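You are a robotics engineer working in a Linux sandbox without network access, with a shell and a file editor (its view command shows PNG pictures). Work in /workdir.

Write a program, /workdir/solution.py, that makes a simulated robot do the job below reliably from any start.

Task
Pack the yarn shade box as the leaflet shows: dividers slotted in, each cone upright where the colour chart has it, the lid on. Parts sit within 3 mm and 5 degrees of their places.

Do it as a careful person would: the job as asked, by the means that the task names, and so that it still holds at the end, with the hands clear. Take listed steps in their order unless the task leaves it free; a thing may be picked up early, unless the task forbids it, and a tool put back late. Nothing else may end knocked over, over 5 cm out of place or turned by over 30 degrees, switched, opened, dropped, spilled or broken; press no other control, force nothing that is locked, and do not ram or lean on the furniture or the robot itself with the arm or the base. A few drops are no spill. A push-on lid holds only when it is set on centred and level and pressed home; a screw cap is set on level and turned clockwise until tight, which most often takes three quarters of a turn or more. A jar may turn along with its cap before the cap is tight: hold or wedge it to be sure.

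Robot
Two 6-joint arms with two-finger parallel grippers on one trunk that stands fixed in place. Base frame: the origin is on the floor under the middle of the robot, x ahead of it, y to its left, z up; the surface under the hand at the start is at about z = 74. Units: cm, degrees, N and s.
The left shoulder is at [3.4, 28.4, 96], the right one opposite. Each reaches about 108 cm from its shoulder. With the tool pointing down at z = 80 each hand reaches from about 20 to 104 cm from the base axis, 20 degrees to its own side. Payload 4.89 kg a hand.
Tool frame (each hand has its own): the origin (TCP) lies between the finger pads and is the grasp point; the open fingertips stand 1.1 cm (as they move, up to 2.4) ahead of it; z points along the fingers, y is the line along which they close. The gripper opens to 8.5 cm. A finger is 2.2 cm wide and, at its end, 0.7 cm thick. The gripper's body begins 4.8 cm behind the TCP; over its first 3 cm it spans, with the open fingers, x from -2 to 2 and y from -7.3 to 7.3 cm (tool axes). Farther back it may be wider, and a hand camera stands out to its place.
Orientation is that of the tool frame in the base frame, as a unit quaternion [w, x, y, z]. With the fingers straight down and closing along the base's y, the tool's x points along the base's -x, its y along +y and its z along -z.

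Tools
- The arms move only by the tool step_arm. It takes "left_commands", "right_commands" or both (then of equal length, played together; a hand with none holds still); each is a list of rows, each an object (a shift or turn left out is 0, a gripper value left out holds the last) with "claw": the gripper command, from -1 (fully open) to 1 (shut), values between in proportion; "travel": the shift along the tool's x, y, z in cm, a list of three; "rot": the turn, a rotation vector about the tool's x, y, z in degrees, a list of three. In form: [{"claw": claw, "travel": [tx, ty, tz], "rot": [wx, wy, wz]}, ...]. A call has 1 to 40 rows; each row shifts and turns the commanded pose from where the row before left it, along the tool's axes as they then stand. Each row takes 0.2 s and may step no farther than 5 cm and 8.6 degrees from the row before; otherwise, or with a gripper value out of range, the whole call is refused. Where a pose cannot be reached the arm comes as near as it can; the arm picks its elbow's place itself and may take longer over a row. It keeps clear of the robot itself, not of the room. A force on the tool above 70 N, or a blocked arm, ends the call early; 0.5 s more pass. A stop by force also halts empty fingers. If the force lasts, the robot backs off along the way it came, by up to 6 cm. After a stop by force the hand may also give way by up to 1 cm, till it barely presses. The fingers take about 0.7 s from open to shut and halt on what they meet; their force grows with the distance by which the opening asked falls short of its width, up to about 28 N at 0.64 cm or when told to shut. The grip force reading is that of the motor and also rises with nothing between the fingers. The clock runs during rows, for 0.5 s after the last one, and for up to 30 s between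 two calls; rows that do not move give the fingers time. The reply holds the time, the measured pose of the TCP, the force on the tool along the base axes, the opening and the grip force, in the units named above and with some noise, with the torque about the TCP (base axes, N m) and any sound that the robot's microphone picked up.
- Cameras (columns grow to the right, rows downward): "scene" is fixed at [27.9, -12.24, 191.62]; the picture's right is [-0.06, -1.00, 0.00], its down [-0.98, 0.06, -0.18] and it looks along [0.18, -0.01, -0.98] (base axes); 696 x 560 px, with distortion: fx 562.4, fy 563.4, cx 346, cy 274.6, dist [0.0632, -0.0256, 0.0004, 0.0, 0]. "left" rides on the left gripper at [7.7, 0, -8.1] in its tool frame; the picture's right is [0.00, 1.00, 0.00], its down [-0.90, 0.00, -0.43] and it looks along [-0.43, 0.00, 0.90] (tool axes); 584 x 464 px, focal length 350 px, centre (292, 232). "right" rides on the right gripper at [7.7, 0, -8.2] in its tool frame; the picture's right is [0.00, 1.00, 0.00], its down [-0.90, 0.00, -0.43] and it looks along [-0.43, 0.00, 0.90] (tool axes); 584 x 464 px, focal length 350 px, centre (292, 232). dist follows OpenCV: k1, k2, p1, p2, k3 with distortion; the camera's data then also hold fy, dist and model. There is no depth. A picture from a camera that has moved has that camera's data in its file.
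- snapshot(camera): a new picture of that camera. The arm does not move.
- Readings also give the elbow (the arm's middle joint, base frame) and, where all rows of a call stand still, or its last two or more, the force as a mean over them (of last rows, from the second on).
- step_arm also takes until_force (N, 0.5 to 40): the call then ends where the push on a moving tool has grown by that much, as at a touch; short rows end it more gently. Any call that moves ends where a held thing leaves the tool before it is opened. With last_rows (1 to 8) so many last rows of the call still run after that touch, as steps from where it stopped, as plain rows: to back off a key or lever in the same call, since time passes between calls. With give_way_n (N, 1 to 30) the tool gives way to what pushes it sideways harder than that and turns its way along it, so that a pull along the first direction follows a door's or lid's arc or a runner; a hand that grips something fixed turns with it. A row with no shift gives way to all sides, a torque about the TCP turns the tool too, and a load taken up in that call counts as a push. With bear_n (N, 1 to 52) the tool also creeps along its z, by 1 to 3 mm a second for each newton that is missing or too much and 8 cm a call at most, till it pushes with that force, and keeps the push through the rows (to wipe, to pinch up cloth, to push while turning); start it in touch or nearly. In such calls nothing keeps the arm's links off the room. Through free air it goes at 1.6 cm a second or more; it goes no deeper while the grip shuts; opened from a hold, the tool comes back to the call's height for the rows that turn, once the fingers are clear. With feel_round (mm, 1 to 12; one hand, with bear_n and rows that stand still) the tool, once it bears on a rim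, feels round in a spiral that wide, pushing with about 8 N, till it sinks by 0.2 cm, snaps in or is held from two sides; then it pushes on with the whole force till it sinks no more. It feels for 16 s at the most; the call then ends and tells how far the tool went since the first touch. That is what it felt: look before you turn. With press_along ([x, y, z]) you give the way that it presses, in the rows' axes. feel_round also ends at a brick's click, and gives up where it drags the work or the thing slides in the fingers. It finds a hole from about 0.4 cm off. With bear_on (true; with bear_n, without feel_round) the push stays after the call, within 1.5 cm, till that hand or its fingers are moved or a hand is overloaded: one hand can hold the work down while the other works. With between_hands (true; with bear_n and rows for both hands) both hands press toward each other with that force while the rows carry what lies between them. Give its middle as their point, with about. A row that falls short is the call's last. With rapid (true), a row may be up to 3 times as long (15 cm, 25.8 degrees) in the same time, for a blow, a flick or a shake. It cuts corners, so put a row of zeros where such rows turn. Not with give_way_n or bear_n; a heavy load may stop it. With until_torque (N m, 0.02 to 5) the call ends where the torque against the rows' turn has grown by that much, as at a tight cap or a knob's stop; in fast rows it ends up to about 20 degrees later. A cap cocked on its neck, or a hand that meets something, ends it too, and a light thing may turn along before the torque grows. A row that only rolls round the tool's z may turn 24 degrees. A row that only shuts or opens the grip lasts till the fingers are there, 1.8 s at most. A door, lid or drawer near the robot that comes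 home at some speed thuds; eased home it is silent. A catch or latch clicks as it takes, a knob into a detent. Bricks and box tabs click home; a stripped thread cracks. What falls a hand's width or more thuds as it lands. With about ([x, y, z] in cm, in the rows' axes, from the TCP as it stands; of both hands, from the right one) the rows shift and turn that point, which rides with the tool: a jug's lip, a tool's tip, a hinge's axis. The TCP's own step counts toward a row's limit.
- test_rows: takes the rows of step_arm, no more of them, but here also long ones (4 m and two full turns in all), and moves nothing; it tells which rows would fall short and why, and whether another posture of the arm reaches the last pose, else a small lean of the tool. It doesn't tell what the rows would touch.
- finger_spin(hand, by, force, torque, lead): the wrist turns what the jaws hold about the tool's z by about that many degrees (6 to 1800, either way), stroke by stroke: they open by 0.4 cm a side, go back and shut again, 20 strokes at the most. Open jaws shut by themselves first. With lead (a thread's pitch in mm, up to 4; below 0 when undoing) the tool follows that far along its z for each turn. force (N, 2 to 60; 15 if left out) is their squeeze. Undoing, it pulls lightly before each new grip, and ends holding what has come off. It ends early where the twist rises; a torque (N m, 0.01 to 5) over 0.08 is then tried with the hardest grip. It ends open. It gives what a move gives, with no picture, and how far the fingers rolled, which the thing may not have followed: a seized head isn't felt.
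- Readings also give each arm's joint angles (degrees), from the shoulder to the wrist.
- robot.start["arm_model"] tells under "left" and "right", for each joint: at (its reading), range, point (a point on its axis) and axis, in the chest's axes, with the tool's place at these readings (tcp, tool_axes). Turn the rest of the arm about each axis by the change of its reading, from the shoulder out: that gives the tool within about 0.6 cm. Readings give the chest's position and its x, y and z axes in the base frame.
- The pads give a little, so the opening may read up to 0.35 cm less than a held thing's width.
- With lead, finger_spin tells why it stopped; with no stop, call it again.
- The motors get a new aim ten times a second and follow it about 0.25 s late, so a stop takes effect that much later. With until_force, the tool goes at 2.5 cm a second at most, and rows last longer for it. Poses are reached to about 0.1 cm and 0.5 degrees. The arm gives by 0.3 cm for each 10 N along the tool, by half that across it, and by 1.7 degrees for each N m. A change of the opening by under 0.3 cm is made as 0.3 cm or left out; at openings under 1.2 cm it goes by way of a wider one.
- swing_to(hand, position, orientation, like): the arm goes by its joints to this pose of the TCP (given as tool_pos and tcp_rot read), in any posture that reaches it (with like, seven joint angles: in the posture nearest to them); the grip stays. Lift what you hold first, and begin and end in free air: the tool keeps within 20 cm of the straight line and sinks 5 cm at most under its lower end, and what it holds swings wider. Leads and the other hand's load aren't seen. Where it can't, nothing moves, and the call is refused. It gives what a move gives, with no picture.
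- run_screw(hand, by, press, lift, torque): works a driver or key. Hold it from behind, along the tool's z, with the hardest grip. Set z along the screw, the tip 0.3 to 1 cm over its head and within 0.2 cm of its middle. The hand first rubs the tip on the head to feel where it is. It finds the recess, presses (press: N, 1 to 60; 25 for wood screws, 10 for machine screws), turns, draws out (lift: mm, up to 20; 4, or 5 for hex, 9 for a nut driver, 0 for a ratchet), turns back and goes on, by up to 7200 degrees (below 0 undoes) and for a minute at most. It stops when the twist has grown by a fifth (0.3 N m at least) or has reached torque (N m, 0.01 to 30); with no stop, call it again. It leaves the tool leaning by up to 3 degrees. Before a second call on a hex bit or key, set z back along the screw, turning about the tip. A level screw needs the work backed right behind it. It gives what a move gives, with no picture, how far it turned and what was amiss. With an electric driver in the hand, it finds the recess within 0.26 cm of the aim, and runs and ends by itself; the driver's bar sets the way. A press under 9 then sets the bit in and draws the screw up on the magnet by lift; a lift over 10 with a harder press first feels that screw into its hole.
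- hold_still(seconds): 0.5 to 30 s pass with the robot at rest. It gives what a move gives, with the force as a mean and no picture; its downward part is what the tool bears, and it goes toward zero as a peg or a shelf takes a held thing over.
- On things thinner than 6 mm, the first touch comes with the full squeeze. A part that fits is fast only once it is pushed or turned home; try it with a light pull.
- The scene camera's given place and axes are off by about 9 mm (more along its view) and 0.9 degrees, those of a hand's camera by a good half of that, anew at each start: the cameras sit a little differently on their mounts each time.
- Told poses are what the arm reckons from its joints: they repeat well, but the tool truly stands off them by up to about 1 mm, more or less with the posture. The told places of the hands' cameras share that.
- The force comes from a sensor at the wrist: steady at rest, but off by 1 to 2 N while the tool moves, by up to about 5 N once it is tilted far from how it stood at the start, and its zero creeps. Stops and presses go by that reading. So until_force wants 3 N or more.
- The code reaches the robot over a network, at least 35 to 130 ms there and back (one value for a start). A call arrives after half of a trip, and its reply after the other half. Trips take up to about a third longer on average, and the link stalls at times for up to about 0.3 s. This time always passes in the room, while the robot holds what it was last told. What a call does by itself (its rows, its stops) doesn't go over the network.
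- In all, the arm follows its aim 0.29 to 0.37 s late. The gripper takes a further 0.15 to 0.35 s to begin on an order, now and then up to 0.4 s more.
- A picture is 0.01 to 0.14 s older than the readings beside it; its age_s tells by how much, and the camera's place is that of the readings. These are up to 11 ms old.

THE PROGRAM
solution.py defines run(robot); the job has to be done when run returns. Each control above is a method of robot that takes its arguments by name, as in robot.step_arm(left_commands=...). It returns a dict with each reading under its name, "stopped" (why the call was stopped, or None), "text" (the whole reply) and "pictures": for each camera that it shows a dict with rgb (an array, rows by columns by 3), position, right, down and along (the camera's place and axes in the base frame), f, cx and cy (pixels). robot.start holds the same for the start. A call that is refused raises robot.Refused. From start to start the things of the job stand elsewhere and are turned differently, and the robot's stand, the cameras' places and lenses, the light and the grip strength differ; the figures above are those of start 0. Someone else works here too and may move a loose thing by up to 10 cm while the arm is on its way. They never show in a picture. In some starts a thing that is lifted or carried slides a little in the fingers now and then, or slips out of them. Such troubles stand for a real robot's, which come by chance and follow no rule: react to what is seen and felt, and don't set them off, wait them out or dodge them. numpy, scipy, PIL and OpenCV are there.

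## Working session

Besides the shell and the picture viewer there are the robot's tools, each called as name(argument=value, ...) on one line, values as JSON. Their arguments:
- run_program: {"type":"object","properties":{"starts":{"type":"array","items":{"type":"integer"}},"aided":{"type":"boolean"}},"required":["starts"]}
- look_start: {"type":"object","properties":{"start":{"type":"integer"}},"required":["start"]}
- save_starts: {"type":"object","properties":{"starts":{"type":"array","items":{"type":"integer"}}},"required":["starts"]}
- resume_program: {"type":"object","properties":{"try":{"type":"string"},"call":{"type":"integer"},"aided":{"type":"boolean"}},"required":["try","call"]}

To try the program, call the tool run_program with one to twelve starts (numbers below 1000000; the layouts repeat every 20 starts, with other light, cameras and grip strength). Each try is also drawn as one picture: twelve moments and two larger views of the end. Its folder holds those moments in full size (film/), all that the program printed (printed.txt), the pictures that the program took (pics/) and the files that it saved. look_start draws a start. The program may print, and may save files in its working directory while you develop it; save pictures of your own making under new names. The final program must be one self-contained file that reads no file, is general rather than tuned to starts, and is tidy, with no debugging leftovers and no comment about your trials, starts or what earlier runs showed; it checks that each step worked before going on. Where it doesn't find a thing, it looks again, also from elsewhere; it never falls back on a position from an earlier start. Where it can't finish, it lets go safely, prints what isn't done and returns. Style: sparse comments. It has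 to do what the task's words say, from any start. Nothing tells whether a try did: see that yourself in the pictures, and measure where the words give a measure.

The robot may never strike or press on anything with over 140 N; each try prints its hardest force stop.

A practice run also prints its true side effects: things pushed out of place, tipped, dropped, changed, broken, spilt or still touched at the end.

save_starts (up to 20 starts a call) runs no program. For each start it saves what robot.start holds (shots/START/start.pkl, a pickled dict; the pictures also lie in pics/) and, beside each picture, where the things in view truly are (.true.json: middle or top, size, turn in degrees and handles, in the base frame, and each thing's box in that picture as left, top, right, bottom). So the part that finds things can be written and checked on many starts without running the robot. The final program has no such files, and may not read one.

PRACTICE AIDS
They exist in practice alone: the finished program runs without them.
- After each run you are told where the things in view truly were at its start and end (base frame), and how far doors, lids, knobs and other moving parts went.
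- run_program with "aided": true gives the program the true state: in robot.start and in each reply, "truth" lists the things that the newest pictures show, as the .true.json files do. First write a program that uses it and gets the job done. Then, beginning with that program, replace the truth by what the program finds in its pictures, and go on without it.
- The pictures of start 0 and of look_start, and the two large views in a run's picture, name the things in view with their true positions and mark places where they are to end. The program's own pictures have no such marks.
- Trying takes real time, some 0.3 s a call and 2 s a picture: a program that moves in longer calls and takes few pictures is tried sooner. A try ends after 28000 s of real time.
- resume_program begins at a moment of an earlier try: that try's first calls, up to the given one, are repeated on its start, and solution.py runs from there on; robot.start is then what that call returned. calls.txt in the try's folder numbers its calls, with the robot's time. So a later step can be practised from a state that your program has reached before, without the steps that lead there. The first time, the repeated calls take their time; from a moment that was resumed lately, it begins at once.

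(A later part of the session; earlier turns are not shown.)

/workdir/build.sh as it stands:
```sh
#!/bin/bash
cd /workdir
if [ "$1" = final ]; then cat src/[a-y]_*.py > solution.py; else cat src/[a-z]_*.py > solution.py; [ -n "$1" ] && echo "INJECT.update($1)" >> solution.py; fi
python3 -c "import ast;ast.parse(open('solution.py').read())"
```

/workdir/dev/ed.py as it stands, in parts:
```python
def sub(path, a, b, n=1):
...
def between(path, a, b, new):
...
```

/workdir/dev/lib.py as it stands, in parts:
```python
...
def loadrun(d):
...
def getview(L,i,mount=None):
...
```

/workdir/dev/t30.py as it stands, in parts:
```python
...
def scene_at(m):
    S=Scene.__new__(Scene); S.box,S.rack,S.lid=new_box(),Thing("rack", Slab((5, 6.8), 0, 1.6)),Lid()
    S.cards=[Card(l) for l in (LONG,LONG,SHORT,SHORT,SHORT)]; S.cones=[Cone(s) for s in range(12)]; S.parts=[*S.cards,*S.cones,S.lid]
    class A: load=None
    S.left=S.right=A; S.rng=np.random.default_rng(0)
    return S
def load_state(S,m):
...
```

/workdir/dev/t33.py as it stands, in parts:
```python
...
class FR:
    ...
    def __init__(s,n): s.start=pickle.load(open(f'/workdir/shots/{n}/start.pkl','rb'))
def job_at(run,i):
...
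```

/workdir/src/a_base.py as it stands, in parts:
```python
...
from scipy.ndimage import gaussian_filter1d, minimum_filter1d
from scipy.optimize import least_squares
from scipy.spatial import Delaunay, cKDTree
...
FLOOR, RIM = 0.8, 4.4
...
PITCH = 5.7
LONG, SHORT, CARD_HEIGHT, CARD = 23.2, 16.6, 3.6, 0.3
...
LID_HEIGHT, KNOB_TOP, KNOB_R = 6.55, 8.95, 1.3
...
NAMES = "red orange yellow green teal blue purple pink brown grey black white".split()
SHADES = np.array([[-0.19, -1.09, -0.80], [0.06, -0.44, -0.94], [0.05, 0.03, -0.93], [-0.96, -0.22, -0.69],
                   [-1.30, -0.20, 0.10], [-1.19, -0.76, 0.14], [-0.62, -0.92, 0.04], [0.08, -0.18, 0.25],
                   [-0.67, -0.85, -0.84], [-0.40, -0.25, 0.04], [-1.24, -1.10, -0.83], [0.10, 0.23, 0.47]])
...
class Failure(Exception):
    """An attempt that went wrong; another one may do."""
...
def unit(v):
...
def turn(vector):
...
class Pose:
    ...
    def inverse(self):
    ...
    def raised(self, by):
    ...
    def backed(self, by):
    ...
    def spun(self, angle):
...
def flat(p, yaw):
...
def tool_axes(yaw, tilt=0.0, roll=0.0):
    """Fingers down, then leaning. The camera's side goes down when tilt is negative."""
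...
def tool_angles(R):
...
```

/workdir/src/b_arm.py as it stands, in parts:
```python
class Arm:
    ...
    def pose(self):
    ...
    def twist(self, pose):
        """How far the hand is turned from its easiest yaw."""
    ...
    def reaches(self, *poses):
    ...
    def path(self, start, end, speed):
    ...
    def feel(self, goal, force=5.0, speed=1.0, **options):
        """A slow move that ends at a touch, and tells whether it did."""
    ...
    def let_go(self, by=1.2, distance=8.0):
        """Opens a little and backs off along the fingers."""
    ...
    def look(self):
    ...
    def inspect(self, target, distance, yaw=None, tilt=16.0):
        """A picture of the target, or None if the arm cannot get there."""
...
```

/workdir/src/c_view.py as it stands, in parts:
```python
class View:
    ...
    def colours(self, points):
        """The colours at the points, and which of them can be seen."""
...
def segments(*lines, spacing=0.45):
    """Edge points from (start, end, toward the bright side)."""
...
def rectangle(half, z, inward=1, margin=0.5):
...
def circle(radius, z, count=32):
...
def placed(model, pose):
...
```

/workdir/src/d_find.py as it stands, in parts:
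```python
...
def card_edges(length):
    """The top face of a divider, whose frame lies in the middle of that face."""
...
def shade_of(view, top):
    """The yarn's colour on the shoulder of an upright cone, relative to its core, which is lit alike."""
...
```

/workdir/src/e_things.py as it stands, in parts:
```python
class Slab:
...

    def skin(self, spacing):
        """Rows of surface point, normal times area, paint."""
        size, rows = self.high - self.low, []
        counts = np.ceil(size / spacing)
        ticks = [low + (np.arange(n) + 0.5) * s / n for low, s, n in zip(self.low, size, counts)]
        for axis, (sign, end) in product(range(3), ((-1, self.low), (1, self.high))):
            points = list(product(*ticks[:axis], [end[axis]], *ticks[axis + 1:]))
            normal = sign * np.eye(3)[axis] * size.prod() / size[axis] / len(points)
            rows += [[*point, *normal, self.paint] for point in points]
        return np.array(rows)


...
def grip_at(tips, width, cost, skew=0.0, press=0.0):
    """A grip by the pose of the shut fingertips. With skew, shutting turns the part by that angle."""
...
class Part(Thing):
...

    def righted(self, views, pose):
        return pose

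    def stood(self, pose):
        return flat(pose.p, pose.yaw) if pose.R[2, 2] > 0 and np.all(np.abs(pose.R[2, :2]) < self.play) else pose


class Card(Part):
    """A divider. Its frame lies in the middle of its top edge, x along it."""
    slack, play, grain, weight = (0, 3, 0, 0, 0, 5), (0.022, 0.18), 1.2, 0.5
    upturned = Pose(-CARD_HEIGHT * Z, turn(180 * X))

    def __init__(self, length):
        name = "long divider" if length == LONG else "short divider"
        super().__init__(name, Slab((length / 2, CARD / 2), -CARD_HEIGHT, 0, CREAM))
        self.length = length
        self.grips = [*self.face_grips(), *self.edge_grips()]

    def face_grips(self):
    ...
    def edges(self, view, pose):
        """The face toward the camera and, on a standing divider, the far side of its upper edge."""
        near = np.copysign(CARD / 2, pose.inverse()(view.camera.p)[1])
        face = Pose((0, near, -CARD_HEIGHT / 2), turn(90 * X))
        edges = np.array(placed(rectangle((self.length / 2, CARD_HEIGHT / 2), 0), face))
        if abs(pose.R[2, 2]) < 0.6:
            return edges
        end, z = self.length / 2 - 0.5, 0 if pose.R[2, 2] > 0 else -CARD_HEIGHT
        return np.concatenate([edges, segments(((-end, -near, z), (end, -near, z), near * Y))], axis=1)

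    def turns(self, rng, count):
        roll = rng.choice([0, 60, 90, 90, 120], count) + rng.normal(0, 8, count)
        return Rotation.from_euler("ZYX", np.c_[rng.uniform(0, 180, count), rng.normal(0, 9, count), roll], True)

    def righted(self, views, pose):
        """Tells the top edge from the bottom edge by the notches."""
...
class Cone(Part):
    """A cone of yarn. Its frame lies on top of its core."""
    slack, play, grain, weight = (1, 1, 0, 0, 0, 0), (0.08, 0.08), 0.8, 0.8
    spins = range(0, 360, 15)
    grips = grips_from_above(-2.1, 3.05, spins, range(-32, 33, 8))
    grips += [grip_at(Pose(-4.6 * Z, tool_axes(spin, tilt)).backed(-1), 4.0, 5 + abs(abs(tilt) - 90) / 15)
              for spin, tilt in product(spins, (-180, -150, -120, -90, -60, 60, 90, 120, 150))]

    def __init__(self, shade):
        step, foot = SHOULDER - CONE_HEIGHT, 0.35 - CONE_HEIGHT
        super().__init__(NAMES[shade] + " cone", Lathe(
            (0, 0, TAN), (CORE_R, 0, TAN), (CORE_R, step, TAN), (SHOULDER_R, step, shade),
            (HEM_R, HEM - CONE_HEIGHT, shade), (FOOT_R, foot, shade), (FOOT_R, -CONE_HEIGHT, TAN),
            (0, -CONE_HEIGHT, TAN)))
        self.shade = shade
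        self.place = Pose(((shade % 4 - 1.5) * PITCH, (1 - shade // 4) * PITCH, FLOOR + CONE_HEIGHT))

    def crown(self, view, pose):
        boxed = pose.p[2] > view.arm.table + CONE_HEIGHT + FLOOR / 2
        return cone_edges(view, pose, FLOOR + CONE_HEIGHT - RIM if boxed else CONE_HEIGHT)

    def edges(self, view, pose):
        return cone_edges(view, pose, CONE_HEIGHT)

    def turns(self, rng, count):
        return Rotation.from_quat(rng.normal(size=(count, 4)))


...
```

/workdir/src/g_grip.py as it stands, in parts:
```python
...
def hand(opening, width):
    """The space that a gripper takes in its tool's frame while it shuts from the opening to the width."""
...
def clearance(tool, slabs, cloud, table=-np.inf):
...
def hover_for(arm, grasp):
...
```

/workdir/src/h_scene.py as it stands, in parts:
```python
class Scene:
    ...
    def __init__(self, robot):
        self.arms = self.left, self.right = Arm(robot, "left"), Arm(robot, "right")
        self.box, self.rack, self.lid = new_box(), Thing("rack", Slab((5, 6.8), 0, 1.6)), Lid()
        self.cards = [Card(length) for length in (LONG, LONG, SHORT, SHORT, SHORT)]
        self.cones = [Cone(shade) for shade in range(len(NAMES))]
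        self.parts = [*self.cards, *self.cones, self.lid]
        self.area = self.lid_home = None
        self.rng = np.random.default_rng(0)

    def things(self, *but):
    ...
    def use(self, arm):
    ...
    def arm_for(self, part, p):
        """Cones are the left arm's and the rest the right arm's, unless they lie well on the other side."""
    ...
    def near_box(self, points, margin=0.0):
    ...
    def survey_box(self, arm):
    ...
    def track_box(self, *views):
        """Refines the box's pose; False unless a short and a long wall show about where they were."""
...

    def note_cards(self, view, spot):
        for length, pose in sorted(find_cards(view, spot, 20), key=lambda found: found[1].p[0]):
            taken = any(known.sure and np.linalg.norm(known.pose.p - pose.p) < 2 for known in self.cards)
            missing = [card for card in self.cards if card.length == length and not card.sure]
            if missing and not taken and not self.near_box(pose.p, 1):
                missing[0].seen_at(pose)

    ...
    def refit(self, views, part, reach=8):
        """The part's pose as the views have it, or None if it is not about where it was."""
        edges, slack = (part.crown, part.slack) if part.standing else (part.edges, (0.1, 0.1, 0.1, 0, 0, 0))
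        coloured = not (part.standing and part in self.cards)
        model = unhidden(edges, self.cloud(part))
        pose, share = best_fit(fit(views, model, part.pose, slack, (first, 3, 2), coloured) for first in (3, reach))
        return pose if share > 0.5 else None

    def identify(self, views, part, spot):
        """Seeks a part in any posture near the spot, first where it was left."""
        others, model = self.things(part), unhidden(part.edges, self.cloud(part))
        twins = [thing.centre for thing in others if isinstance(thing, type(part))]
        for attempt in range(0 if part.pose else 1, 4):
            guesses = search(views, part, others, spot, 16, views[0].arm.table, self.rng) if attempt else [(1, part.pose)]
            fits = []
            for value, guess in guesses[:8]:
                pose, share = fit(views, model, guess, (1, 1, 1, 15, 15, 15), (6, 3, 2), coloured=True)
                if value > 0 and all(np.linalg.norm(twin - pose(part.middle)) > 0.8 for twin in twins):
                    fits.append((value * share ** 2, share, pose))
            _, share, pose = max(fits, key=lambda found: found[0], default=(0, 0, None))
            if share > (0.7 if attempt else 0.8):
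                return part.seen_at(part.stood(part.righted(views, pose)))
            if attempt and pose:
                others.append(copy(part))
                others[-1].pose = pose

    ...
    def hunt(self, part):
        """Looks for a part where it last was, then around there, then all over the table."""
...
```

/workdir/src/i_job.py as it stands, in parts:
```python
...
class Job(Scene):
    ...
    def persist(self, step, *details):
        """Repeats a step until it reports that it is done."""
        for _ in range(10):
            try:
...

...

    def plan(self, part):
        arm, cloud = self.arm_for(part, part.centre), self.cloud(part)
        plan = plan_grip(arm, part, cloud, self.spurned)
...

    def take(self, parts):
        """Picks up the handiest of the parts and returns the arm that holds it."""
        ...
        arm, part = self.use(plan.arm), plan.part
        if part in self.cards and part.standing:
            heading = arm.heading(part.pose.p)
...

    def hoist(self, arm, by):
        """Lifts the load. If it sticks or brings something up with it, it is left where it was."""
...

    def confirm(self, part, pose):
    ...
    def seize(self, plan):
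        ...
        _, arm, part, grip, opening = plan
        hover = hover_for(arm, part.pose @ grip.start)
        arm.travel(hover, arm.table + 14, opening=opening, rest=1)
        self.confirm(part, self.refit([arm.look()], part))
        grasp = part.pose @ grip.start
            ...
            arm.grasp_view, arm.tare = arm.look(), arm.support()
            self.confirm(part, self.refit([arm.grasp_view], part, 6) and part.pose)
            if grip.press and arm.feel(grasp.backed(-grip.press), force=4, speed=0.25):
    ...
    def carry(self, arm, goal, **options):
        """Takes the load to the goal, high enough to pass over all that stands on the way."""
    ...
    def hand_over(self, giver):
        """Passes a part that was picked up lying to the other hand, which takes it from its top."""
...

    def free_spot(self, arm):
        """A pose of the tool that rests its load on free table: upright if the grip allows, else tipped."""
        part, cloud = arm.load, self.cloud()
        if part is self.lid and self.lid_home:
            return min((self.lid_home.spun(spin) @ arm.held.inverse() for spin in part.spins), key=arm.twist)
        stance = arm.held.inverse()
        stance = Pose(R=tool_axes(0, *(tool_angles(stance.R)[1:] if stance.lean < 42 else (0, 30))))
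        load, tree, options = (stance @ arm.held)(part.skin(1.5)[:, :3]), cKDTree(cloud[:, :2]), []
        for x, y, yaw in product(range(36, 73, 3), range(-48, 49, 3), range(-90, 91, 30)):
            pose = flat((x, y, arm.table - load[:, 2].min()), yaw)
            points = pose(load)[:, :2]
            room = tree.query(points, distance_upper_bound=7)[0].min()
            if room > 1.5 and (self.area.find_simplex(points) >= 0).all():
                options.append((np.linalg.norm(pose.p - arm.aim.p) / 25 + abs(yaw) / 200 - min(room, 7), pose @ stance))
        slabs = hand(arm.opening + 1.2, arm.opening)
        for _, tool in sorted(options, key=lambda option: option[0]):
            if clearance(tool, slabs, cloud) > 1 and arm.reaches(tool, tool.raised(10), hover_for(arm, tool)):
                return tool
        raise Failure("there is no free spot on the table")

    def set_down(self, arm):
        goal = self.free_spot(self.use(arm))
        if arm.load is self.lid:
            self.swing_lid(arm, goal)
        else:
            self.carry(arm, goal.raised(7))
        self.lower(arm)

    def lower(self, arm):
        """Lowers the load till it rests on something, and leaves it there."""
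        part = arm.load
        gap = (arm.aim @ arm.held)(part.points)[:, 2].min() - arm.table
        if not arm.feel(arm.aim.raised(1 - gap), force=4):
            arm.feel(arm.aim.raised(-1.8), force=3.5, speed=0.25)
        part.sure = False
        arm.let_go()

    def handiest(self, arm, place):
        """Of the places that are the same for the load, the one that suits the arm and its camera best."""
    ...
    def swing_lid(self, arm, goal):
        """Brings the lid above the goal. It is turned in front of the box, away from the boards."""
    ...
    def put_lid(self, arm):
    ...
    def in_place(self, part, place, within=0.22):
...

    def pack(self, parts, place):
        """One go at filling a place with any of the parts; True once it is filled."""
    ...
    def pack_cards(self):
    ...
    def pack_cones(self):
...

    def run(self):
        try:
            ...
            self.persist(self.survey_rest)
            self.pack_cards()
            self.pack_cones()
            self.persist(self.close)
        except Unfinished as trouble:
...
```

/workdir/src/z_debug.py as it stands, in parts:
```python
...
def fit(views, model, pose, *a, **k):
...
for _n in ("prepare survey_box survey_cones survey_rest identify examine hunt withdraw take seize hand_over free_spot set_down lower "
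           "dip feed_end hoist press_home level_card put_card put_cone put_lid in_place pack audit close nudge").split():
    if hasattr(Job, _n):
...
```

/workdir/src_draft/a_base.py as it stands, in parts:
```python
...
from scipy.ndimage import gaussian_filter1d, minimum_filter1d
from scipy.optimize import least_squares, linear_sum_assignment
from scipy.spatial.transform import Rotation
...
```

View /workdir/runs/015_start7/pics/000_scene.png

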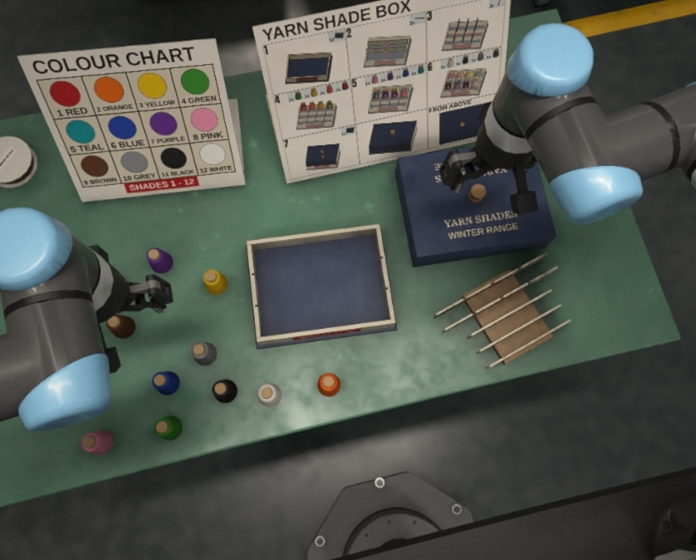

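```bash
cd /workdir; for r in 015_start2 015_start4 015_start6 015_start7; do echo $r; grep -E "search|fit identify|=> [a-z]+ (cone|divider) " runs/$r/log.txt | awk '/search/{s=$3" "$4; best=0} /fit identify/{if($5>best)best=$5} /=>/{if ($5=="True") print s, "share",best,$3,$4, $(NF-2),$(NF-1),$NF; s="-";best=0}'; done | cut -c1-100; sed -n '384,394p' runs/015_start2/log.txt | cut -c1-160;  sed -n '301,312p' runs/015_start2/log.txt | cut -c1-160
```

```text
015_start2
[21.3, 21.3, share 0.96 long divider 0.01 0.02 -0.05]
[2.3, 2.3, share 0.71 short divider 3.71 19.55 0.23]
- share 0.87 short divider 3.53 20.28 -0.76]
[3.9, 1.7, share 0.92 short divider 5.16 31.05 0.21]
- share 0.87 short divider 4.94 31.09 0.16]
[6.2, 6.2, share 0.97 short divider 0.01 -0. ]
015_start4
[11.4, 11.4, share 0.90 long divider 0.04 -0.03 0.11]
[11.0, 7.1, share 0.88 green cone 0.02 -0.06 0.15]
- share 0.82 green cone 0.05 -0.04 0.06]
[10.1, 6.3, share 0.84 blue cone [0.03 0.02 0.08]
[9.4, 7.9, share 0.86 grey cone 0.05 -0. 0.13]
[3.2, 1.8, share 0.70 white cone 2.03 -2.25 2.26]
[0.5, 0.2, share 0.90 blue cone 0.03 -0.02 0.12]
015_start6
[47.2, 47.2, share 0.94 short divider [0.02 0.02 0.04]
[51.2, 51.2, share 0.98 short divider [-0.05 -0.03 0.11]
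[9.3, 7.2, share 0.83 yellow cone 0.05 -0.08 0.07]
- share 0.80 yellow cone 0.07 -0.16 0.11]
[10.3, 7.3, share 0.80 yellow cone 0.15 -0.04 0.14]
[6.4, 3.5, share 0.92 green cone [-0.01 0.02 0.04]
015_start7
[68.2, 68.2, share 0.98 long divider [-0. -0.02 -0.01]
[57.8, 57.8] share 0.97 long divider [-0.05 -0.01 0.04]
[57.2, 57.2] share 0.97 long divider 0.01 -0. -0.04]
[58.2, 58.2, share 0.96 long divider [-0.01 -0.03 0.03]
[60.6, 60.6, share 0.90 long divider [-0.05 0.04 0.03]
[60.1, 60.1, share 0.94 long divider [-0.02 0.03 -0.03]
[58.2, 58.2, share 0.97 long divider 0.04 0. ]
[58.2, 58.2] share 0.94 long divider -0.01 0. ]
[58.0, 57.9] share 0.97 long divider 0.01 -0.03 0.03]
 564.0     fit track_box [v92] 0.99 [-0.05  0.02  0.  ] [0. 0. 0.] [ 55.14 -10.43  73.95]
 564.0     in_place short divider P[0.  0.  4.4][ -0.  -0. -90.]
 564.0       => True [0.   0.04 0.  ] true [55.1, -10.4, 76.6] tilt 0 yaw 81.0 err [ 0.   -0.02 -0.05] ([55.1, -10.4, 76.2], 171.0, array([ 55.14, -10.43,  73.9
 564.0 pack [short divider,short divider] P[0.  0.  4.4][ 0.  0. 90.]
 564.0   in_place short divider P[0.  0.  4.4][ 0.  0. 90.]
 564.0   in_place short divider P[0.  0.  4.4][ 0.  0. 90.]
 564.0     => True [-0.   -0.04  0.  ] true [55.1, -10.4, 76.6] tilt 0 yaw 81.0 err [ 0.   -0.02 -0.05] ([55.1, -10.4, 76.2], 171.0, array([ 55.14, -10.43,  73.
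 564.0 pack [short divider] P[5.7 0.  4.4][ 0.  0. 90.]
 564.0   in_place short divider P[5.7 0.  4.4][ 0.  0. 90.]
 564.0   take [short divider]
Trying again: there is no room to grip the short divider
 401.9         fit identify [v72,v73,v74,v75] 0.87 [ 0.22 -0.    0.05] [ 0.2 -0.1  0.1] [51.04 -6.91 74.76]
 401.9         => short divider True (array([51.04, -6.91, 76.56]), 'up', array([0., 0., 1.]), 'yaw 171') true [46.1, -38.0, 76.4] tilt 0 yaw -86.0 err [ 4.94 3
 401.9   in_place short divider P[-5.7  0.   4.4][ 0.  0. 90.]
 401.9   in_place short divider P[-5.7  0.   4.4][ 0.  0. 90.]
 401.9   in_place short divider P[-5.7  0.   4.4][ 0.  0. 90.]
 401.9   take [short divider,short divider,short divider]
 417.9     seize Plan(1.3 right short divider open 1.9 w 0.3 at [ 0.7 -0.   0.3] ang [-86.   0.   0.])
 428.4     hoist right 2
 430.6       .. right ['move', 'feel'] [] [ 43.05 -37.49  80.56] 0.0 [-0.44, -0.03, 1.57] [0.04, -0.09, -0.01]
Trying again: the short divider slipped out
 430.6 withdraw
 431.8   !! right ['move', 'withdraw'] ['stopped in row 3 (right hand): the held thing left the tool; the commanded pose is now the measured one'] [ 43.07 -37.4
```

```bash
cd /workdir; cat > dev/t34.py <<'E'
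from t30 import *
S=scene_at(None)
for run in sys.argv[1:]:
    L=loadrun(run); res={'scan':[],'seize':[],'audit':[]}
    first=[m for m in L['views'] if 'pack' in m['where'] or 'take' in m['where']][0]
    for i,m in enumerate(L['views'][:-1]):
        w=m['where'][0] if m['where'][0]!='inspect' else m['where'][1]
        if w not in res or (w=='scan' and m['side']!='left'): continue
        load_state(S,first if w=='scan' else m); v=getview(L,i)
        cs=[c for c in S.cones if c.sure and c.standing]
        if w=='seize': cs=[c for c in cs if np.linalg.norm(c.pose.p-v.tool.p)<9 and np.linalg.norm((c.pose.p-v.tool.p)[:2])<1.5 and np.linalg.norm(c.pose.p-v.tool.p)>4]
        for c in cs:
            if w=='scan':
                p,s=fit([v],c.edges,c.pose,Cone.slack,(3,2,2),True)
                if s<.6 or v.colours(p(circle(.9,0)[0]))[1].mean()<.7: continue
            else: p=c.pose
            sh=shade_of(v,p.p)
            if sh is None: continue
            d=np.linalg.norm(SHADES-sh,axis=1); own=d[c.shade]; d[c.shade]=9
            res[w].append((round(d.min()-own,2),round(own,2),c.name[:4],NAMES[d.argmin()][:4]))
    print(run,*['%s n%d %s maxown %.2f |'%(k,len(r),' '.join('%.2f/%.2f %s>%s'%x for x in sorted(r)[:2]),max([x[1] for x in r] or [0])) for k,r in res.items()])
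E
python3 dev/t34.py 013_start1 013_start2 013_start5 014_start0 014_start3 014_start8 014_start12 015_start4 015_start6 2>&1 | cut -c1-260
```

```text
013_start1 scan n28 0.35/0.07 whit>pink 0.38/0.06 yell>oran maxown 0.14 | seize n12 -0.12/0.69 brow>grey 0.03/0.28 pink>whit maxown 0.69 | audit n36 0.18/0.18 pink>whit 0.28/0.14 pink>grey maxown 0.53 |
013_start2 scan n30 0.17/0.20 grey>pink 0.31/0.13 yell>oran maxown 0.20 | seize n22 -0.09/0.40 grey>pink -0.04/0.47 oran>yell maxown 0.70 | audit n0  maxown 0.00 |
013_start5 scan n27 0.18/0.20 grey>pink 0.25/0.24 brow>blac maxown 0.24 | seize n11 -0.08/0.41 grey>pink 0.02/0.29 pink>whit maxown 0.51 | audit n72 0.17/0.18 whit>pink 0.17/0.18 whit>pink maxown 0.44 |
014_start0 scan n27 0.28/0.16 oran>yell 0.28/0.26 purp>grey maxown 0.26 | seize n12 -0.14/0.44 pink>whit -0.02/0.45 oran>yell maxown 0.61 | audit n36 0.20/0.28 yell>oran 0.22/0.18 pink>grey maxown 0.33 |
014_start3 scan n27 0.33/0.12 oran>yell 0.34/0.10 oran>yell maxown 0.26 | seize n13 -0.08/0.41 grey>pink 0.04/0.49 purp>grey maxown 0.56 | audit n36 0.08/0.27 pink>grey 0.22/0.19 yell>oran maxown 0.39 |
014_start8 scan n27 0.32/0.08 pink>whit 0.38/0.08 grey>pink maxown 0.15 | seize n14 -0.09/0.39 pink>whit -0.09/0.52 blac>brow maxown 0.77 | audit n36 0.15/0.23 pink>grey 0.16/0.19 pink>whit maxown 0.54 |
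014_start12 scan n22 0.34/0.07 pink>whit 0.34/0.14 yell>oran maxown 0.14 | seize n14 -0.19/0.51 grey>whit 0.08/0.49 purp>grey maxown 0.53 | audit n36 0.04/0.45 yell>oran 0.22/0.18 pink>grey maxown 0.45 |
015_start4 scan n29 0.30/0.09 whit>pink 0.31/0.14 oran>yell maxown 0.15 | seize n16 -0.57/0.71 grey>whit 0.02/0.38 oran>yell maxown 0.72 | audit n0  maxown 0.00 |
015_start6 scan n19 0.35/0.13 oran>yell 0.39/0.06 oran>yell maxown 0.15 | seize n14 -0.09/0.56 oran>yell -0.06/0.36 grey>pink maxown 0.56 | audit n36 0.13/0.32 yell>oran 0.22/0.18 pink>grey maxown 0.32 |
```

```bash
cd /workdir; cp -r src old/src_015; python3 - <<'E'
import sys; sys.path.insert(0,'dev')
from ed import *
# things
sub('e_things.py','''    def skin(self, spacing):
        """Rows of''','''    def contains(self, points):
        return np.all((points > self.low) & (points < self.high), axis=1)

    def skin(self, spacing):
        """Rows of''')
sub('e_things.py','''    def skin(self, spacing):
        rows = []
        for start''','''    def contains(self, points):
        radius, z, _ = self.profile.T
        return np.hypot(*points.T[:2]) < np.interp(-points[:, 2], -z, radius, 0, 0)

    def skin(self, spacing):
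        rows = []
        for start''')
sub('e_things.py','''    def righted(self, views, pose):
        return pose
''','''    def righted(self, views, pose):
        return pose

    def clashes(self, pose, things):
        """Whether much of the part would lie inside those things."""
        skin = self.skin(self.grain)
        points = pose(skin[:, :3] - CARD / 2 * unit(skin[:, 3:6]))
        inside = [piece.contains(thing.pose.inverse()(points)) for thing in things for piece in thing.pieces]
        return np.any(inside, axis=0).mean() > 0.3
''')
sub('e_things.py','''    def __init__(self, length):
        name''','''    def __init__(self, length, x, y):
        name''')
sub('e_things.py','''        self.length = length
''','''        self.length = length
        self.place = flat((x * PITCH, y * PITCH, FLOOR + CARD_HEIGHT), 0 if length == LONG else 90)
''')
between('e_things.py','''        """The face toward the camera and''','    def turns(self, rng, count):\n        roll','''        """The face toward the camera and, on a standing divider, the far side of its upper edge."""
        eye = pose.inverse()(view.camera.p)
        near, end, z = np.copysign(CARD / 2, eye[1]), self.length / 2 - 0.5, 0 if eye[2] > 0 else -CARD_HEIGHT
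        if abs(eye[1]) < 0.12 * abs(eye[2]):
            return np.array(placed(card_edges(self.length), Pose(z * Z)))
        face = Pose((0, near, -CARD_HEIGHT / 2), turn(90 * X))
        edges = np.array(placed(rectangle((self.length / 2, CARD_HEIGHT / 2), 0), face))
        if abs(pose.R[2, 2]) < 0.6:
            return edges
        return np.concatenate([edges, segments(((-end, -near, z), (end, -near, z), near * Y))], axis=1)

''')
between('e_things.py','    grips += [grip_at(Pose(-4.6','    def __init__(self, shade)','''    grips += [grip_at(Pose(z * Z, tool_axes(spin, tilt)).backed(-past), width, cost - 3 * past + abs(abs(tilt) - 90) / 15)
              for (z, width, cost), past, spin, tilt in product(
                  ((-4.6, 4.0, 8), (-3.1, 3.6, 12), (-1.7, 3.2, 13)), (1.0, 0.4), spins,
                  (-180, -150, -120, -90, -60, 60, 90, 120, 150))]

''')
# scene
sub('h_scene.py','[Card(length) for length in (LONG, LONG, SHORT, SHORT, SHORT)]','[Card(LONG, 0, y) for y in (0.5, -0.5)] + [Card(SHORT, x, 0) for x in (-1, 0, 1)]')
sub('h_scene.py','(part.edges, (0.1, 0.1, 0.1, 0, 0, 0))','(part.edges, (0.1, 0.1, 0.1, 1, 1, 1))')
between('h_scene.py','        twins = [thing.centre','        for attempt in','        known = list(others)\n')
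sub('h_scene.py','if value > 0 and all(np.linalg.norm(twin - pose(part.middle)) > 0.8 for twin in twins):','if value > 0 and not part.clashes(pose, known):')
# job
between('i_job.py','    def take(self','        if part in self.cards and part.standing:','''    def take(self, part):
        """Picks up a part and returns the arm that holds it."""
        plan = self.plan(part)
        if not plan:
            self.make_room(part)
            raise Failure(f"there was no room to grip the {part.name}")
        arm, part.packed = self.use(plan.arm), False
''')
sub('i_job.py','''    def hoist(self''','''    def make_room(self, part):
        """Puts aside a neighbour that is in the way, after which the part has to be looked at again."""
        tree, options = cKDTree(part.pose(part.points)), []
        for other in self.things(part, self.box, self.rack, self.lid):
            distance = tree.query(other.pose(other.points))[0].min()
            if distance < 4 and (other in self.cones or not other.packed) and self.plan(other):
                options.append((distance + 4 * (not self.plan(part, other)), other))
        try:
            if options:
                self.set_down(self.take(min(options, key=lambda option: option[0])[1]))
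        finally:
            part.sure = False

    def hoist(self''')
sub('i_job.py','''    def plan(self, part):
        arm, cloud = self.arm_for(part, part.centre), self.cloud(part)''','''    def plan(self, part, *without):
        arm, cloud = self.arm_for(part, part.centre), self.cloud(part, *without)''')
sub('i_job.py','''        hover = hover_for(arm, part.pose @ grip.start)
''','''        hover, offered = hover_for(arm, part.pose @ grip.start), self.other(arm).load and part.pose
''')
sub('i_job.py','self.confirm(part, self.refit([arm.look()], part))','self.confirm(part, self.refit([arm.look()], part) or offered)')
sub('i_job.py','self.confirm(part, self.refit([arm.grasp_view], part, 6) and part.pose)','self.confirm(part, (offered or self.refit([arm.grasp_view], part, 6)) and part.pose)')
between('i_job.py','    def free_spot(','    def set_down(','''    def free_spot(self, arm):
        """A pose of the tool that rests its load on free table, or a divider on the lid. Upturned loads are tipped."""
        part, lid, grip = arm.load, self.lid, arm.held.inverse()
        if part is lid and self.lid_home:
            return min((self.lid_home.spun(spin) @ grip for spin in lid.spins), key=arm.twist)
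        tilt, roll = tool_angles(grip.R)[1:] if grip.lean < 42 else (0, 30 * (grip.lean > 138))
        stance = Pose(R=tool_axes(0, tilt, roll)) @ arm.held
        load = stance(part.skin(1.5)[:, :3])
        stance = flat(np.r_[load.mean(0)[:2], load[:, 2].min()], stance.yaw).inverse() @ stance
        load, cloud, options = stance(part.skin(1.5)[:, :3]), self.cloud(), []
        if part in self.cards and lid.sure and lid.standing:
            options = [(-9, lid.pose @ flat((0, y, LID_HEIGHT), yaw)) for y in (-5.2, 5.2) for yaw in (0, 180)]
        tree = cKDTree(cloud[:, :2])
        for x, y, yaw in product(range(36, 73, 3), range(-48, 49, 3), range(0, 360, 30)):
            spot = flat((x, y, arm.table), yaw)
            points = spot(load)[:, :2]
            room = tree.query(points, distance_upper_bound=7)[0].min()
            if room > 1.5 and (self.area.find_simplex(points) >= 0).all():
                options.append((np.linalg.norm(spot.p - arm.aim.p) / 25 - min(room, 7), spot))
        slabs = hand(arm.opening + 1.2, arm.opening)
        options = [(cost, spot @ stance @ grip) for cost, spot in options]
        for _, tool in sorted(options, key=lambda option: option[0] + arm.twist(option[1]) / 200):
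            if clearance(tool.raised(0.8), slabs, cloud) > 0.5 and arm.reaches(tool, tool.raised(10), hover_for(arm, tool)):
                return tool
        raise Failure("there is no free spot on the table")

''')
between('i_job.py','    def set_down(','    def handiest(','''    def set_down(self, arm):
        goal = self.free_spot(self.use(arm))
        if arm.load is self.lid:
            self.swing_lid(arm, goal)
        else:
            self.carry(arm, goal.raised(7))
        self.lower(arm, goal)

    def lower(self, arm, goal=None):
        """Lowers the load till it rests on something, and leaves it there."""
        part = arm.load
        goal = goal or arm.aim.raised(arm.table - (arm.aim @ arm.held)(part.points)[:, 2].min())
        if not arm.feel(goal.raised(1), force=4):
            arm.feel(goal.raised(-0.8), force=3.5, speed=0.25)
        part.sure = False
        arm.let_go()

''')
between('i_job.py','    def pack(self','    def run(self','''    def pack(self, part):
        """One go at putting a part in its place; True once it is there. Dividers of one length are interchangeable."""
        twins = [twin for twin in self.parts if twin.name == part.name and not twin.packed]
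        for twin in twins:
            if not twin.sure:
                self.hunt(twin)
        if self.in_place(part, part.place):
            part.packed, self.spurned = True, []
            return True
        for cone in self.cones:
            if cone is not part and cone.sure and np.linalg.norm((cone.centre - self.box.pose(part.place.p))[:2]) < 3:
                self.set_down(self.take(cone))
                return False
        if len(twins) > 1:
            twin = min(twins, key=self.effort)
            part.pose, twin.pose = twin.pose, part.pose
        arm = self.take(part)
        if arm.held.inverse().lean > 42:
            arm = self.hand_over(arm)
        (self.put_cone if part in self.cones else self.put_card)(arm, part.place)
        return False

    def effort(self, card):
        """Dividers that have left the rack come first, then the nearer ones."""
        plan = self.plan(card)
        racked = card.standing and np.linalg.norm((card.centre - self.rack.centre)[:2]) < 8
        return 20 * racked + plan.cost + card.centre[0] / 20 if plan else np.inf

    def audit(self, parts):
        """Measures the box and these parts in it; True if all are in place."""
        arm = self.use(self.right)
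        centre, heading = self.box.pose(RIM * Z), arm.heading(self.box.pose.p)
        views = [arm.inspect(centre, 28, heading + yaw, tilt) for yaw, tilt in ((60, 8), (0, -8), (-60, 8))]
        views = [view for view in views if view]
        if not (views and self.track_box(*views)):
            self.survey_box(arm)
            return False
        for part in parts:
            pose = self.refit(views, part)
            part.pose, part.sure = pose or part.pose, bool(pose)
        if parts is self.cones:
            self.sort_shades(views)
        for part in parts:
            part.packed = part.sure and self.in_place(part, part.place, 0.26)
        return all(part.packed for part in parts)

    def fill(self, parts):
        """Packs the parts that are not yet in place, in their order, and then checks them all."""
        for part in parts:
            if not part.packed:
                self.persist(self.pack, part)
        return self.audit(parts)

    def close(self):
        """One go at the lid, once the cones are all in place under it; True when it is on."""
        lid = self.lid
        if not lid.sure:
            self.hunt(lid)
        # The lid hides the box, but it can sink to its seat only around the box's walls.
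        lid.packed = self.in_place(lid, lid.place, 1.5)
        if lid.packed:
            return True
        if self.near_box(lid.pose(lid.points), -0.5) or not lid.standing:
            self.set_down(self.take(lid))
        elif self.fill(self.cones):
            self.put_lid(self.take(lid))
        return False

''')
sub('i_job.py','''            self.pack_cards()
            self.pack_cones()
''','''            self.persist(self.fill, self.cards)
''')
sub('i_job.py','for _ in range(10):','for _ in range(14):')
sub('h_scene.py','''    def note_cards(''','''    def sort_shades(self, views):
        """Corrects which of the standing cones is which, from their shades in these views."""
        cones = [cone for cone in self.cones if cone.sure and cone.standing]
        poses, costs = [cone.pose for cone in cones], 0.2 * (1 - np.eye(len(cones)))
        for view, (row, pose) in product(views, enumerate(poses)):
            shade = shade_of(view, pose.p)
            if shade is not None:
                costs[row] += [np.linalg.norm(SHADES[cone.shade] - shade) for cone in cones]
        for row, column in zip(*linear_sum_assignment(costs)):
            cones[column].pose = poses[row]

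    def note_cards(''')
sub('a_base.py','import least_squares','import least_squares, linear_sum_assignment')
sub('z_debug.py','pack audit close nudge','pack audit close make_room')
E
sed -i 's/S.cards=\[Card(l) for/S.cards=[Card(l,0,0) for/' dev/t30.py; ./build.sh; python3 - <<'E'
import sys; sys.path.insert(0,'/workdir/dev'); sys.argv=['x']
from t33 import *
J,L=job_at('015_start7',36); arm=J.right; part=J.cards[1] if not J.cards[1].packed else J.cards[0]
g=[g for g in part.grips if np.allclose(g.start.p.round(1),[5.5,-2.4,-1.8],atol=.11)][0]
arm.load,arm.held=part,g.seat.inverse(); arm.aim=part.pose@g.seat; arm.reading=dict(arm.reading,right_grip_width=3.6)
t=time.time(); p=J.free_spot(arm); print(p.p,tool_angles(p.R),J.lid.pose.inverse()((p@arm.held)(part.middle)),time.time()-t)
J,L=job_at('015_start4',len(loadrun('015_start4')['views'])-1)
w=J.cones[11]; print([ (c.name[:4],c.sure,c.packed) for c in J.cones if not c.packed], w.centre)
E
```

```text
[ 64.262 -19.26   83.038] [85.487  0.     0.   ] [0.  5.2 6.7] 0.6849772930145264
[('whit', False, False)] [68.27  -7.375 85.423]
```

```bash
cd /workdir; ./build.sh 'Card=0.5,Cone=0.25,Lid=1,seed=1'
```

```text
(no output)
```

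run_program(starts=[7,4,9,10], aided=true)

```text
start 7: the program ran to its end; ended at 1067 s after 561 calls; force stops 0; side effects: none; picture: runs/016_start7/film.png
truly, at the start (base frame, cm): shade box middle [60.8, 5.2, 76.2], turned -96.0 degrees; long divider middle [50.6, -25.1, 76.4], turned -74.0 degrees; long divider middle [53.5, -24.3, 76.4], turned -74.0 degrees; short divider middle [42.0, -27.5, 76.4], turned -74.0 degrees; short divider middle [44.9, -26.7, 76.4], turned -74.0 degrees; short divider middle [47.8, -25.9, 76.4], turned -74.0 degrees; sample cone middle [69.7, 40.9, 77.0], turned 133.0 degrees; sample cone middle [43.3, 7.7, 77.0], turned 52.0 degrees; sample cone middle [65.5, 23.3, 77.0], turned 52.0 degrees; sample cone middle [42.6, 35.3, 77.0], turned -101.0 degrees; sample cone middle [60.5, 47.8, 77.0], turned -111.0 degrees; sample cone middle [50.1, 34.5, 77.0], turned -74.0 degrees; sample cone middle [71.7, 32.2, 77.0], turned 58.0 degrees; sample cone middle [43.1, 46.8, 77.0], turned 78.0 degrees; sample cone middle [61.5, 40.5, 77.0], turned 21.0 degrees; sample cone middle [53.6, 27.5, 77.0], turned 148.0 degrees
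truly, at the end (base frame, cm): shade box middle [60.9, 5.2, 76.2], turned -95.0 degrees; long divider middle [63.8, 4.9, 76.6], turned 85.0 degrees; long divider middle [58.1, 5.4, 76.6], turned 85.0 degrees; short divider middle [60.9, 5.2, 76.6], turned -5.0 degrees; short divider middle [60.4, -0.5, 76.6], turned -5.0 degrees; sample cone middle [60.1, -3.3, 77.8], turned 73.0 degrees; sample cone middle [55.0, 2.9, 77.8], turned 60.0 degrees; sample cone middle [54.4, -2.7, 77.8], turned 132.0 degrees; box lid middle [60.8, 5.2, 79.3], turned -95.0 degrees; strip rack middle [47.8, -25.9, 74.8], turned -74.0 degrees
8 retries; The box is packed.

start 4: the program ran to its end; ended at 1291 s after 660 calls; force stops 0; side effects: none; picture: runs/016_start4/film.png
truly, at the start (base frame, cm): shade box middle [65.6, -0.6, 76.2], turned -42.0 degrees; long divider middle [60.2, -34.2, 76.4], turned -76.0 degrees; long divider middle [63.1, -33.4, 76.4], turned -76.0 degrees; short divider middle [51.5, -36.4, 76.4], turned -76.0 degrees; short divider middle [54.4, -35.7, 76.4], turned -76.0 degrees; short divider middle [57.3, -34.9, 76.4], turned -76.0 degrees; sample cone middle [77.9, 25.5, 77.0], turned -125.0 degrees; sample cone middle [60.4, 34.0, 77.0], turned -167.0 degrees; sample cone middle [86.9, 20.3, 77.0], turned -100.0 degrees; sample cone middle [60.0, 22.7, 77.0], turned -22.0 degrees; sample cone middle [88.6, 40.9, 77.0], turned -155.0 degrees; sample cone middle [85.8, 1.8, 77.0], turned -35.0 degrees; sample cone middle [55.4, 41.3, 77.0], turned 89.0 degrees; sample cone middle [79.3, 43.3, 77.0], turned 8.0 degrees; sample cone middle [72.3, 39.1, 77.0], turned 163.0 degrees; sample cone middle [69.1, 52.4, 77.0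], turned -174.0 degrees
truly, at the end (base frame, cm): shade box middle [65.4, -0.3, 76.2], turned -42.0 degrees; long divider middle [67.3, 1.9, 76.6], turned -42.0 degrees; long divider middle [63.5, -2.4, 76.6], turned -42.0 degrees; short divider middle [61.2, 3.5, 76.6], turned 48.0 degrees; short divider middle [65.5, -0.3, 76.6], turned 48.0 degrees; short divider middle [69.7, -4.1, 76.6], turned 48.0 degrees; sample cone middle [62.9, 9.6, 77.8], turned -150.0 degrees; sample cone middle [67.2, 5.8, 77.8], turned 151.0 degrees; sample cone middle [71.5, 1.9, 77.8], turned -97.0 degrees; sample cone middle [75.7, -1.8, 77.8], turned -24.0 degrees; sample cone middle [59.0, 5.3, 77.8], turned 178.0 degrees; sample cone middle [63.4, 1.5, 77.8], turned 117.0 degrees; sample cone middle [67.6, -2.2, 77.8], turned 81.0 degrees; sample cone middle [71.8, -6.0, 77.8], turned -35.0 degrees; sample cone middle [55.3, 1.1, 77.8], turned 91.0 degrees; sample cone middle [59.4, -2.6, 77.8], turned 166.0 degrees
9 retries; The box is packed.

start 9: the program ran to its end; ended at 1028 s after 538 calls; force stops 0; side effects: none; picture: runs/016_start9/film.png
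truly, at the start (base frame, cm): shade box middle [69.8, 2.1, 76.2], turned -97.0 degrees; long divider middle [60.8, -30.4, 76.4], turned -99.0 degrees; long divider middle [63.8, -30.8, 76.4], turned -99.0 degrees; short divider middle [51.9, -29.0, 76.4], turned -99.0 degrees; short divider middle [54.9, -29.5, 76.4], turned -99.0 degrees; short divider middle [57.8, -29.9, 76.4], turned -99.0 degrees; sample cone middle [68.6, 42.3, 77.0], turned 6.0 degrees; sample cone middle [80.2, 29.6, 77.0], turned -4.0 degrees; sample cone middle [62.7, 26.1, 77.0], turned 124.0 degrees; sample cone middle [50.6, 7.9, 77.0], turned 161.0 degrees; sample cone middle [53.4, 46.6, 77.0], turned -94.0 degrees; sample cone middle [53.6, -12.8, 77.0], turned 145.0 degrees; sample cone middle [51.8, 39.1, 77.0], turned 136.0 degrees; sample cone middle [62.8, 35.5, 77.0], turned 159.0 degrees; sample cone middle [52.5, 17.8, 77.0], turned 134.0 degrees; sample cone middle [70.6, 21.1, 77.0], turned -137.0 degrees
truly, at the end (base frame, cm): shade box middle [69.8, 2.0, 76.2], turned -97.0 degrees; long divider middle [72.6, 1.7, 76.6], turned -97.0 degrees; long divider middle [67.0, 2.4, 76.6], turned 83.0 degrees; short divider middle [70.5, 7.7, 76.6], turned 173.0 degrees; short divider middle [69.8, 2.0, 76.6], turned 173.0 degrees; short divider middle [69.2, -3.7, 76.6], turned 173.0 degrees; sample cone middle [75.9, 4.2, 77.8], turned -26.0 degrees; sample cone middle [75.2, -1.6, 77.8], turned 102.0 degrees; sample cone middle [74.5, -7.2, 77.8], turned -26.0 degrees; sample cone middle [70.2, 4.8, 77.8], turned 168.0 degrees; sample cone middle [69.5, -0.9, 77.8], turned 99.0 degrees; sample cone middle [68.9, -6.6, 77.8], turned -178.0 degrees; sample cone middle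 [65.2, 11.2, 77.8], turned 97.0 degrees; sample cone middle [64.5, 5.5, 77.8], turned -160.0 degrees; sample cone middle [63.8, -0.2, 77.8], turned -159.0 degrees; sample cone middle [63.1, -5.8, 77.8], turned 48.0 degrees
7 retries; The box is packed.

start 10: the program ran to its end; ended at 898 s after 486 calls; force stops 0; side effects: none; picture: runs/016_start10/film.png
truly, at the start (base frame, cm): shade box middle [65.7, -5.2, 76.2], turned 8.0 degrees; long divider middle [57.8, -31.0, 76.4], turned -92.0 degrees; long divider middle [60.8, -31.1, 76.4], turned -92.0 degrees; short divider middle [48.8, -30.6, 76.4], turned -92.0 degrees; short divider middle [51.8, -30.7, 76.4], turned -92.0 degrees; short divider middle [54.8, -30.9, 76.4], turned -92.0 degrees; sample cone middle [69.2, 20.6, 77.0], turned 147.0 degrees; sample cone middle [60.3, 26.6, 77.0], turned 123.0 degrees; sample cone middle [58.0, 10.6, 77.0], turned -13.0 degrees; sample cone middle [52.5, 36.0, 77.0], turned 49.0 degrees; sample cone middle [63.9, 52.1, 77.0], turned -78.0 degrees; sample cone middle [73.2, 33.8, 77.0], turned -85.0 degrees; sample cone middle [48.8, 26.6, 77.0], turned 114.0 degrees; sample cone middle [72.7, 40.9, 77.0], turned 123.0 degrees; sample cone middle [49.9, 45.5, 77.0], turned 33.0 degrees; sample cone middle [82.6, 16.8, 77.0], turned 30.0 degrees
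truly, at the end (base frame, cm): shade box middle [65.7, -5.1, 76.2], turned 8.0 degrees; long divider middle [65.3, -2.2, 76.6], turned -172.0 degrees; long divider middle [66.0, -7.9, 76.6], turned -172.0 degrees; short divider middle [65.7, -5.0, 76.6], turned -83.0 degrees; short divider middle [71.3, -4.3, 76.6], turned -83.0 degrees; sample cone middle [67.7, 0.9, 77.8], turned -65.0 degrees; sample cone middle [73.4, 1.7, 77.8], turned 57.0 degrees; sample cone middle [68.6, -4.7, 77.8], turned 58.0 degrees; sample cone middle [74.3, -3.9, 77.8], turned -6.0 degrees; sample cone middle [63.6, -11.1, 77.8], turned -29.0 degrees; sample cone middle [69.4, -10.3, 77.8], turned 135.0 degrees; sample cone middle [74.9, -9.6, 77.8], turned -103.0 degrees; box lid middle [65.7, -5.1, 79.3], turned -172.0 degrees; strip rack middle [55.1, -30.9, 74.8], turned -93.0 degrees
6 retries; The box is packed.
```

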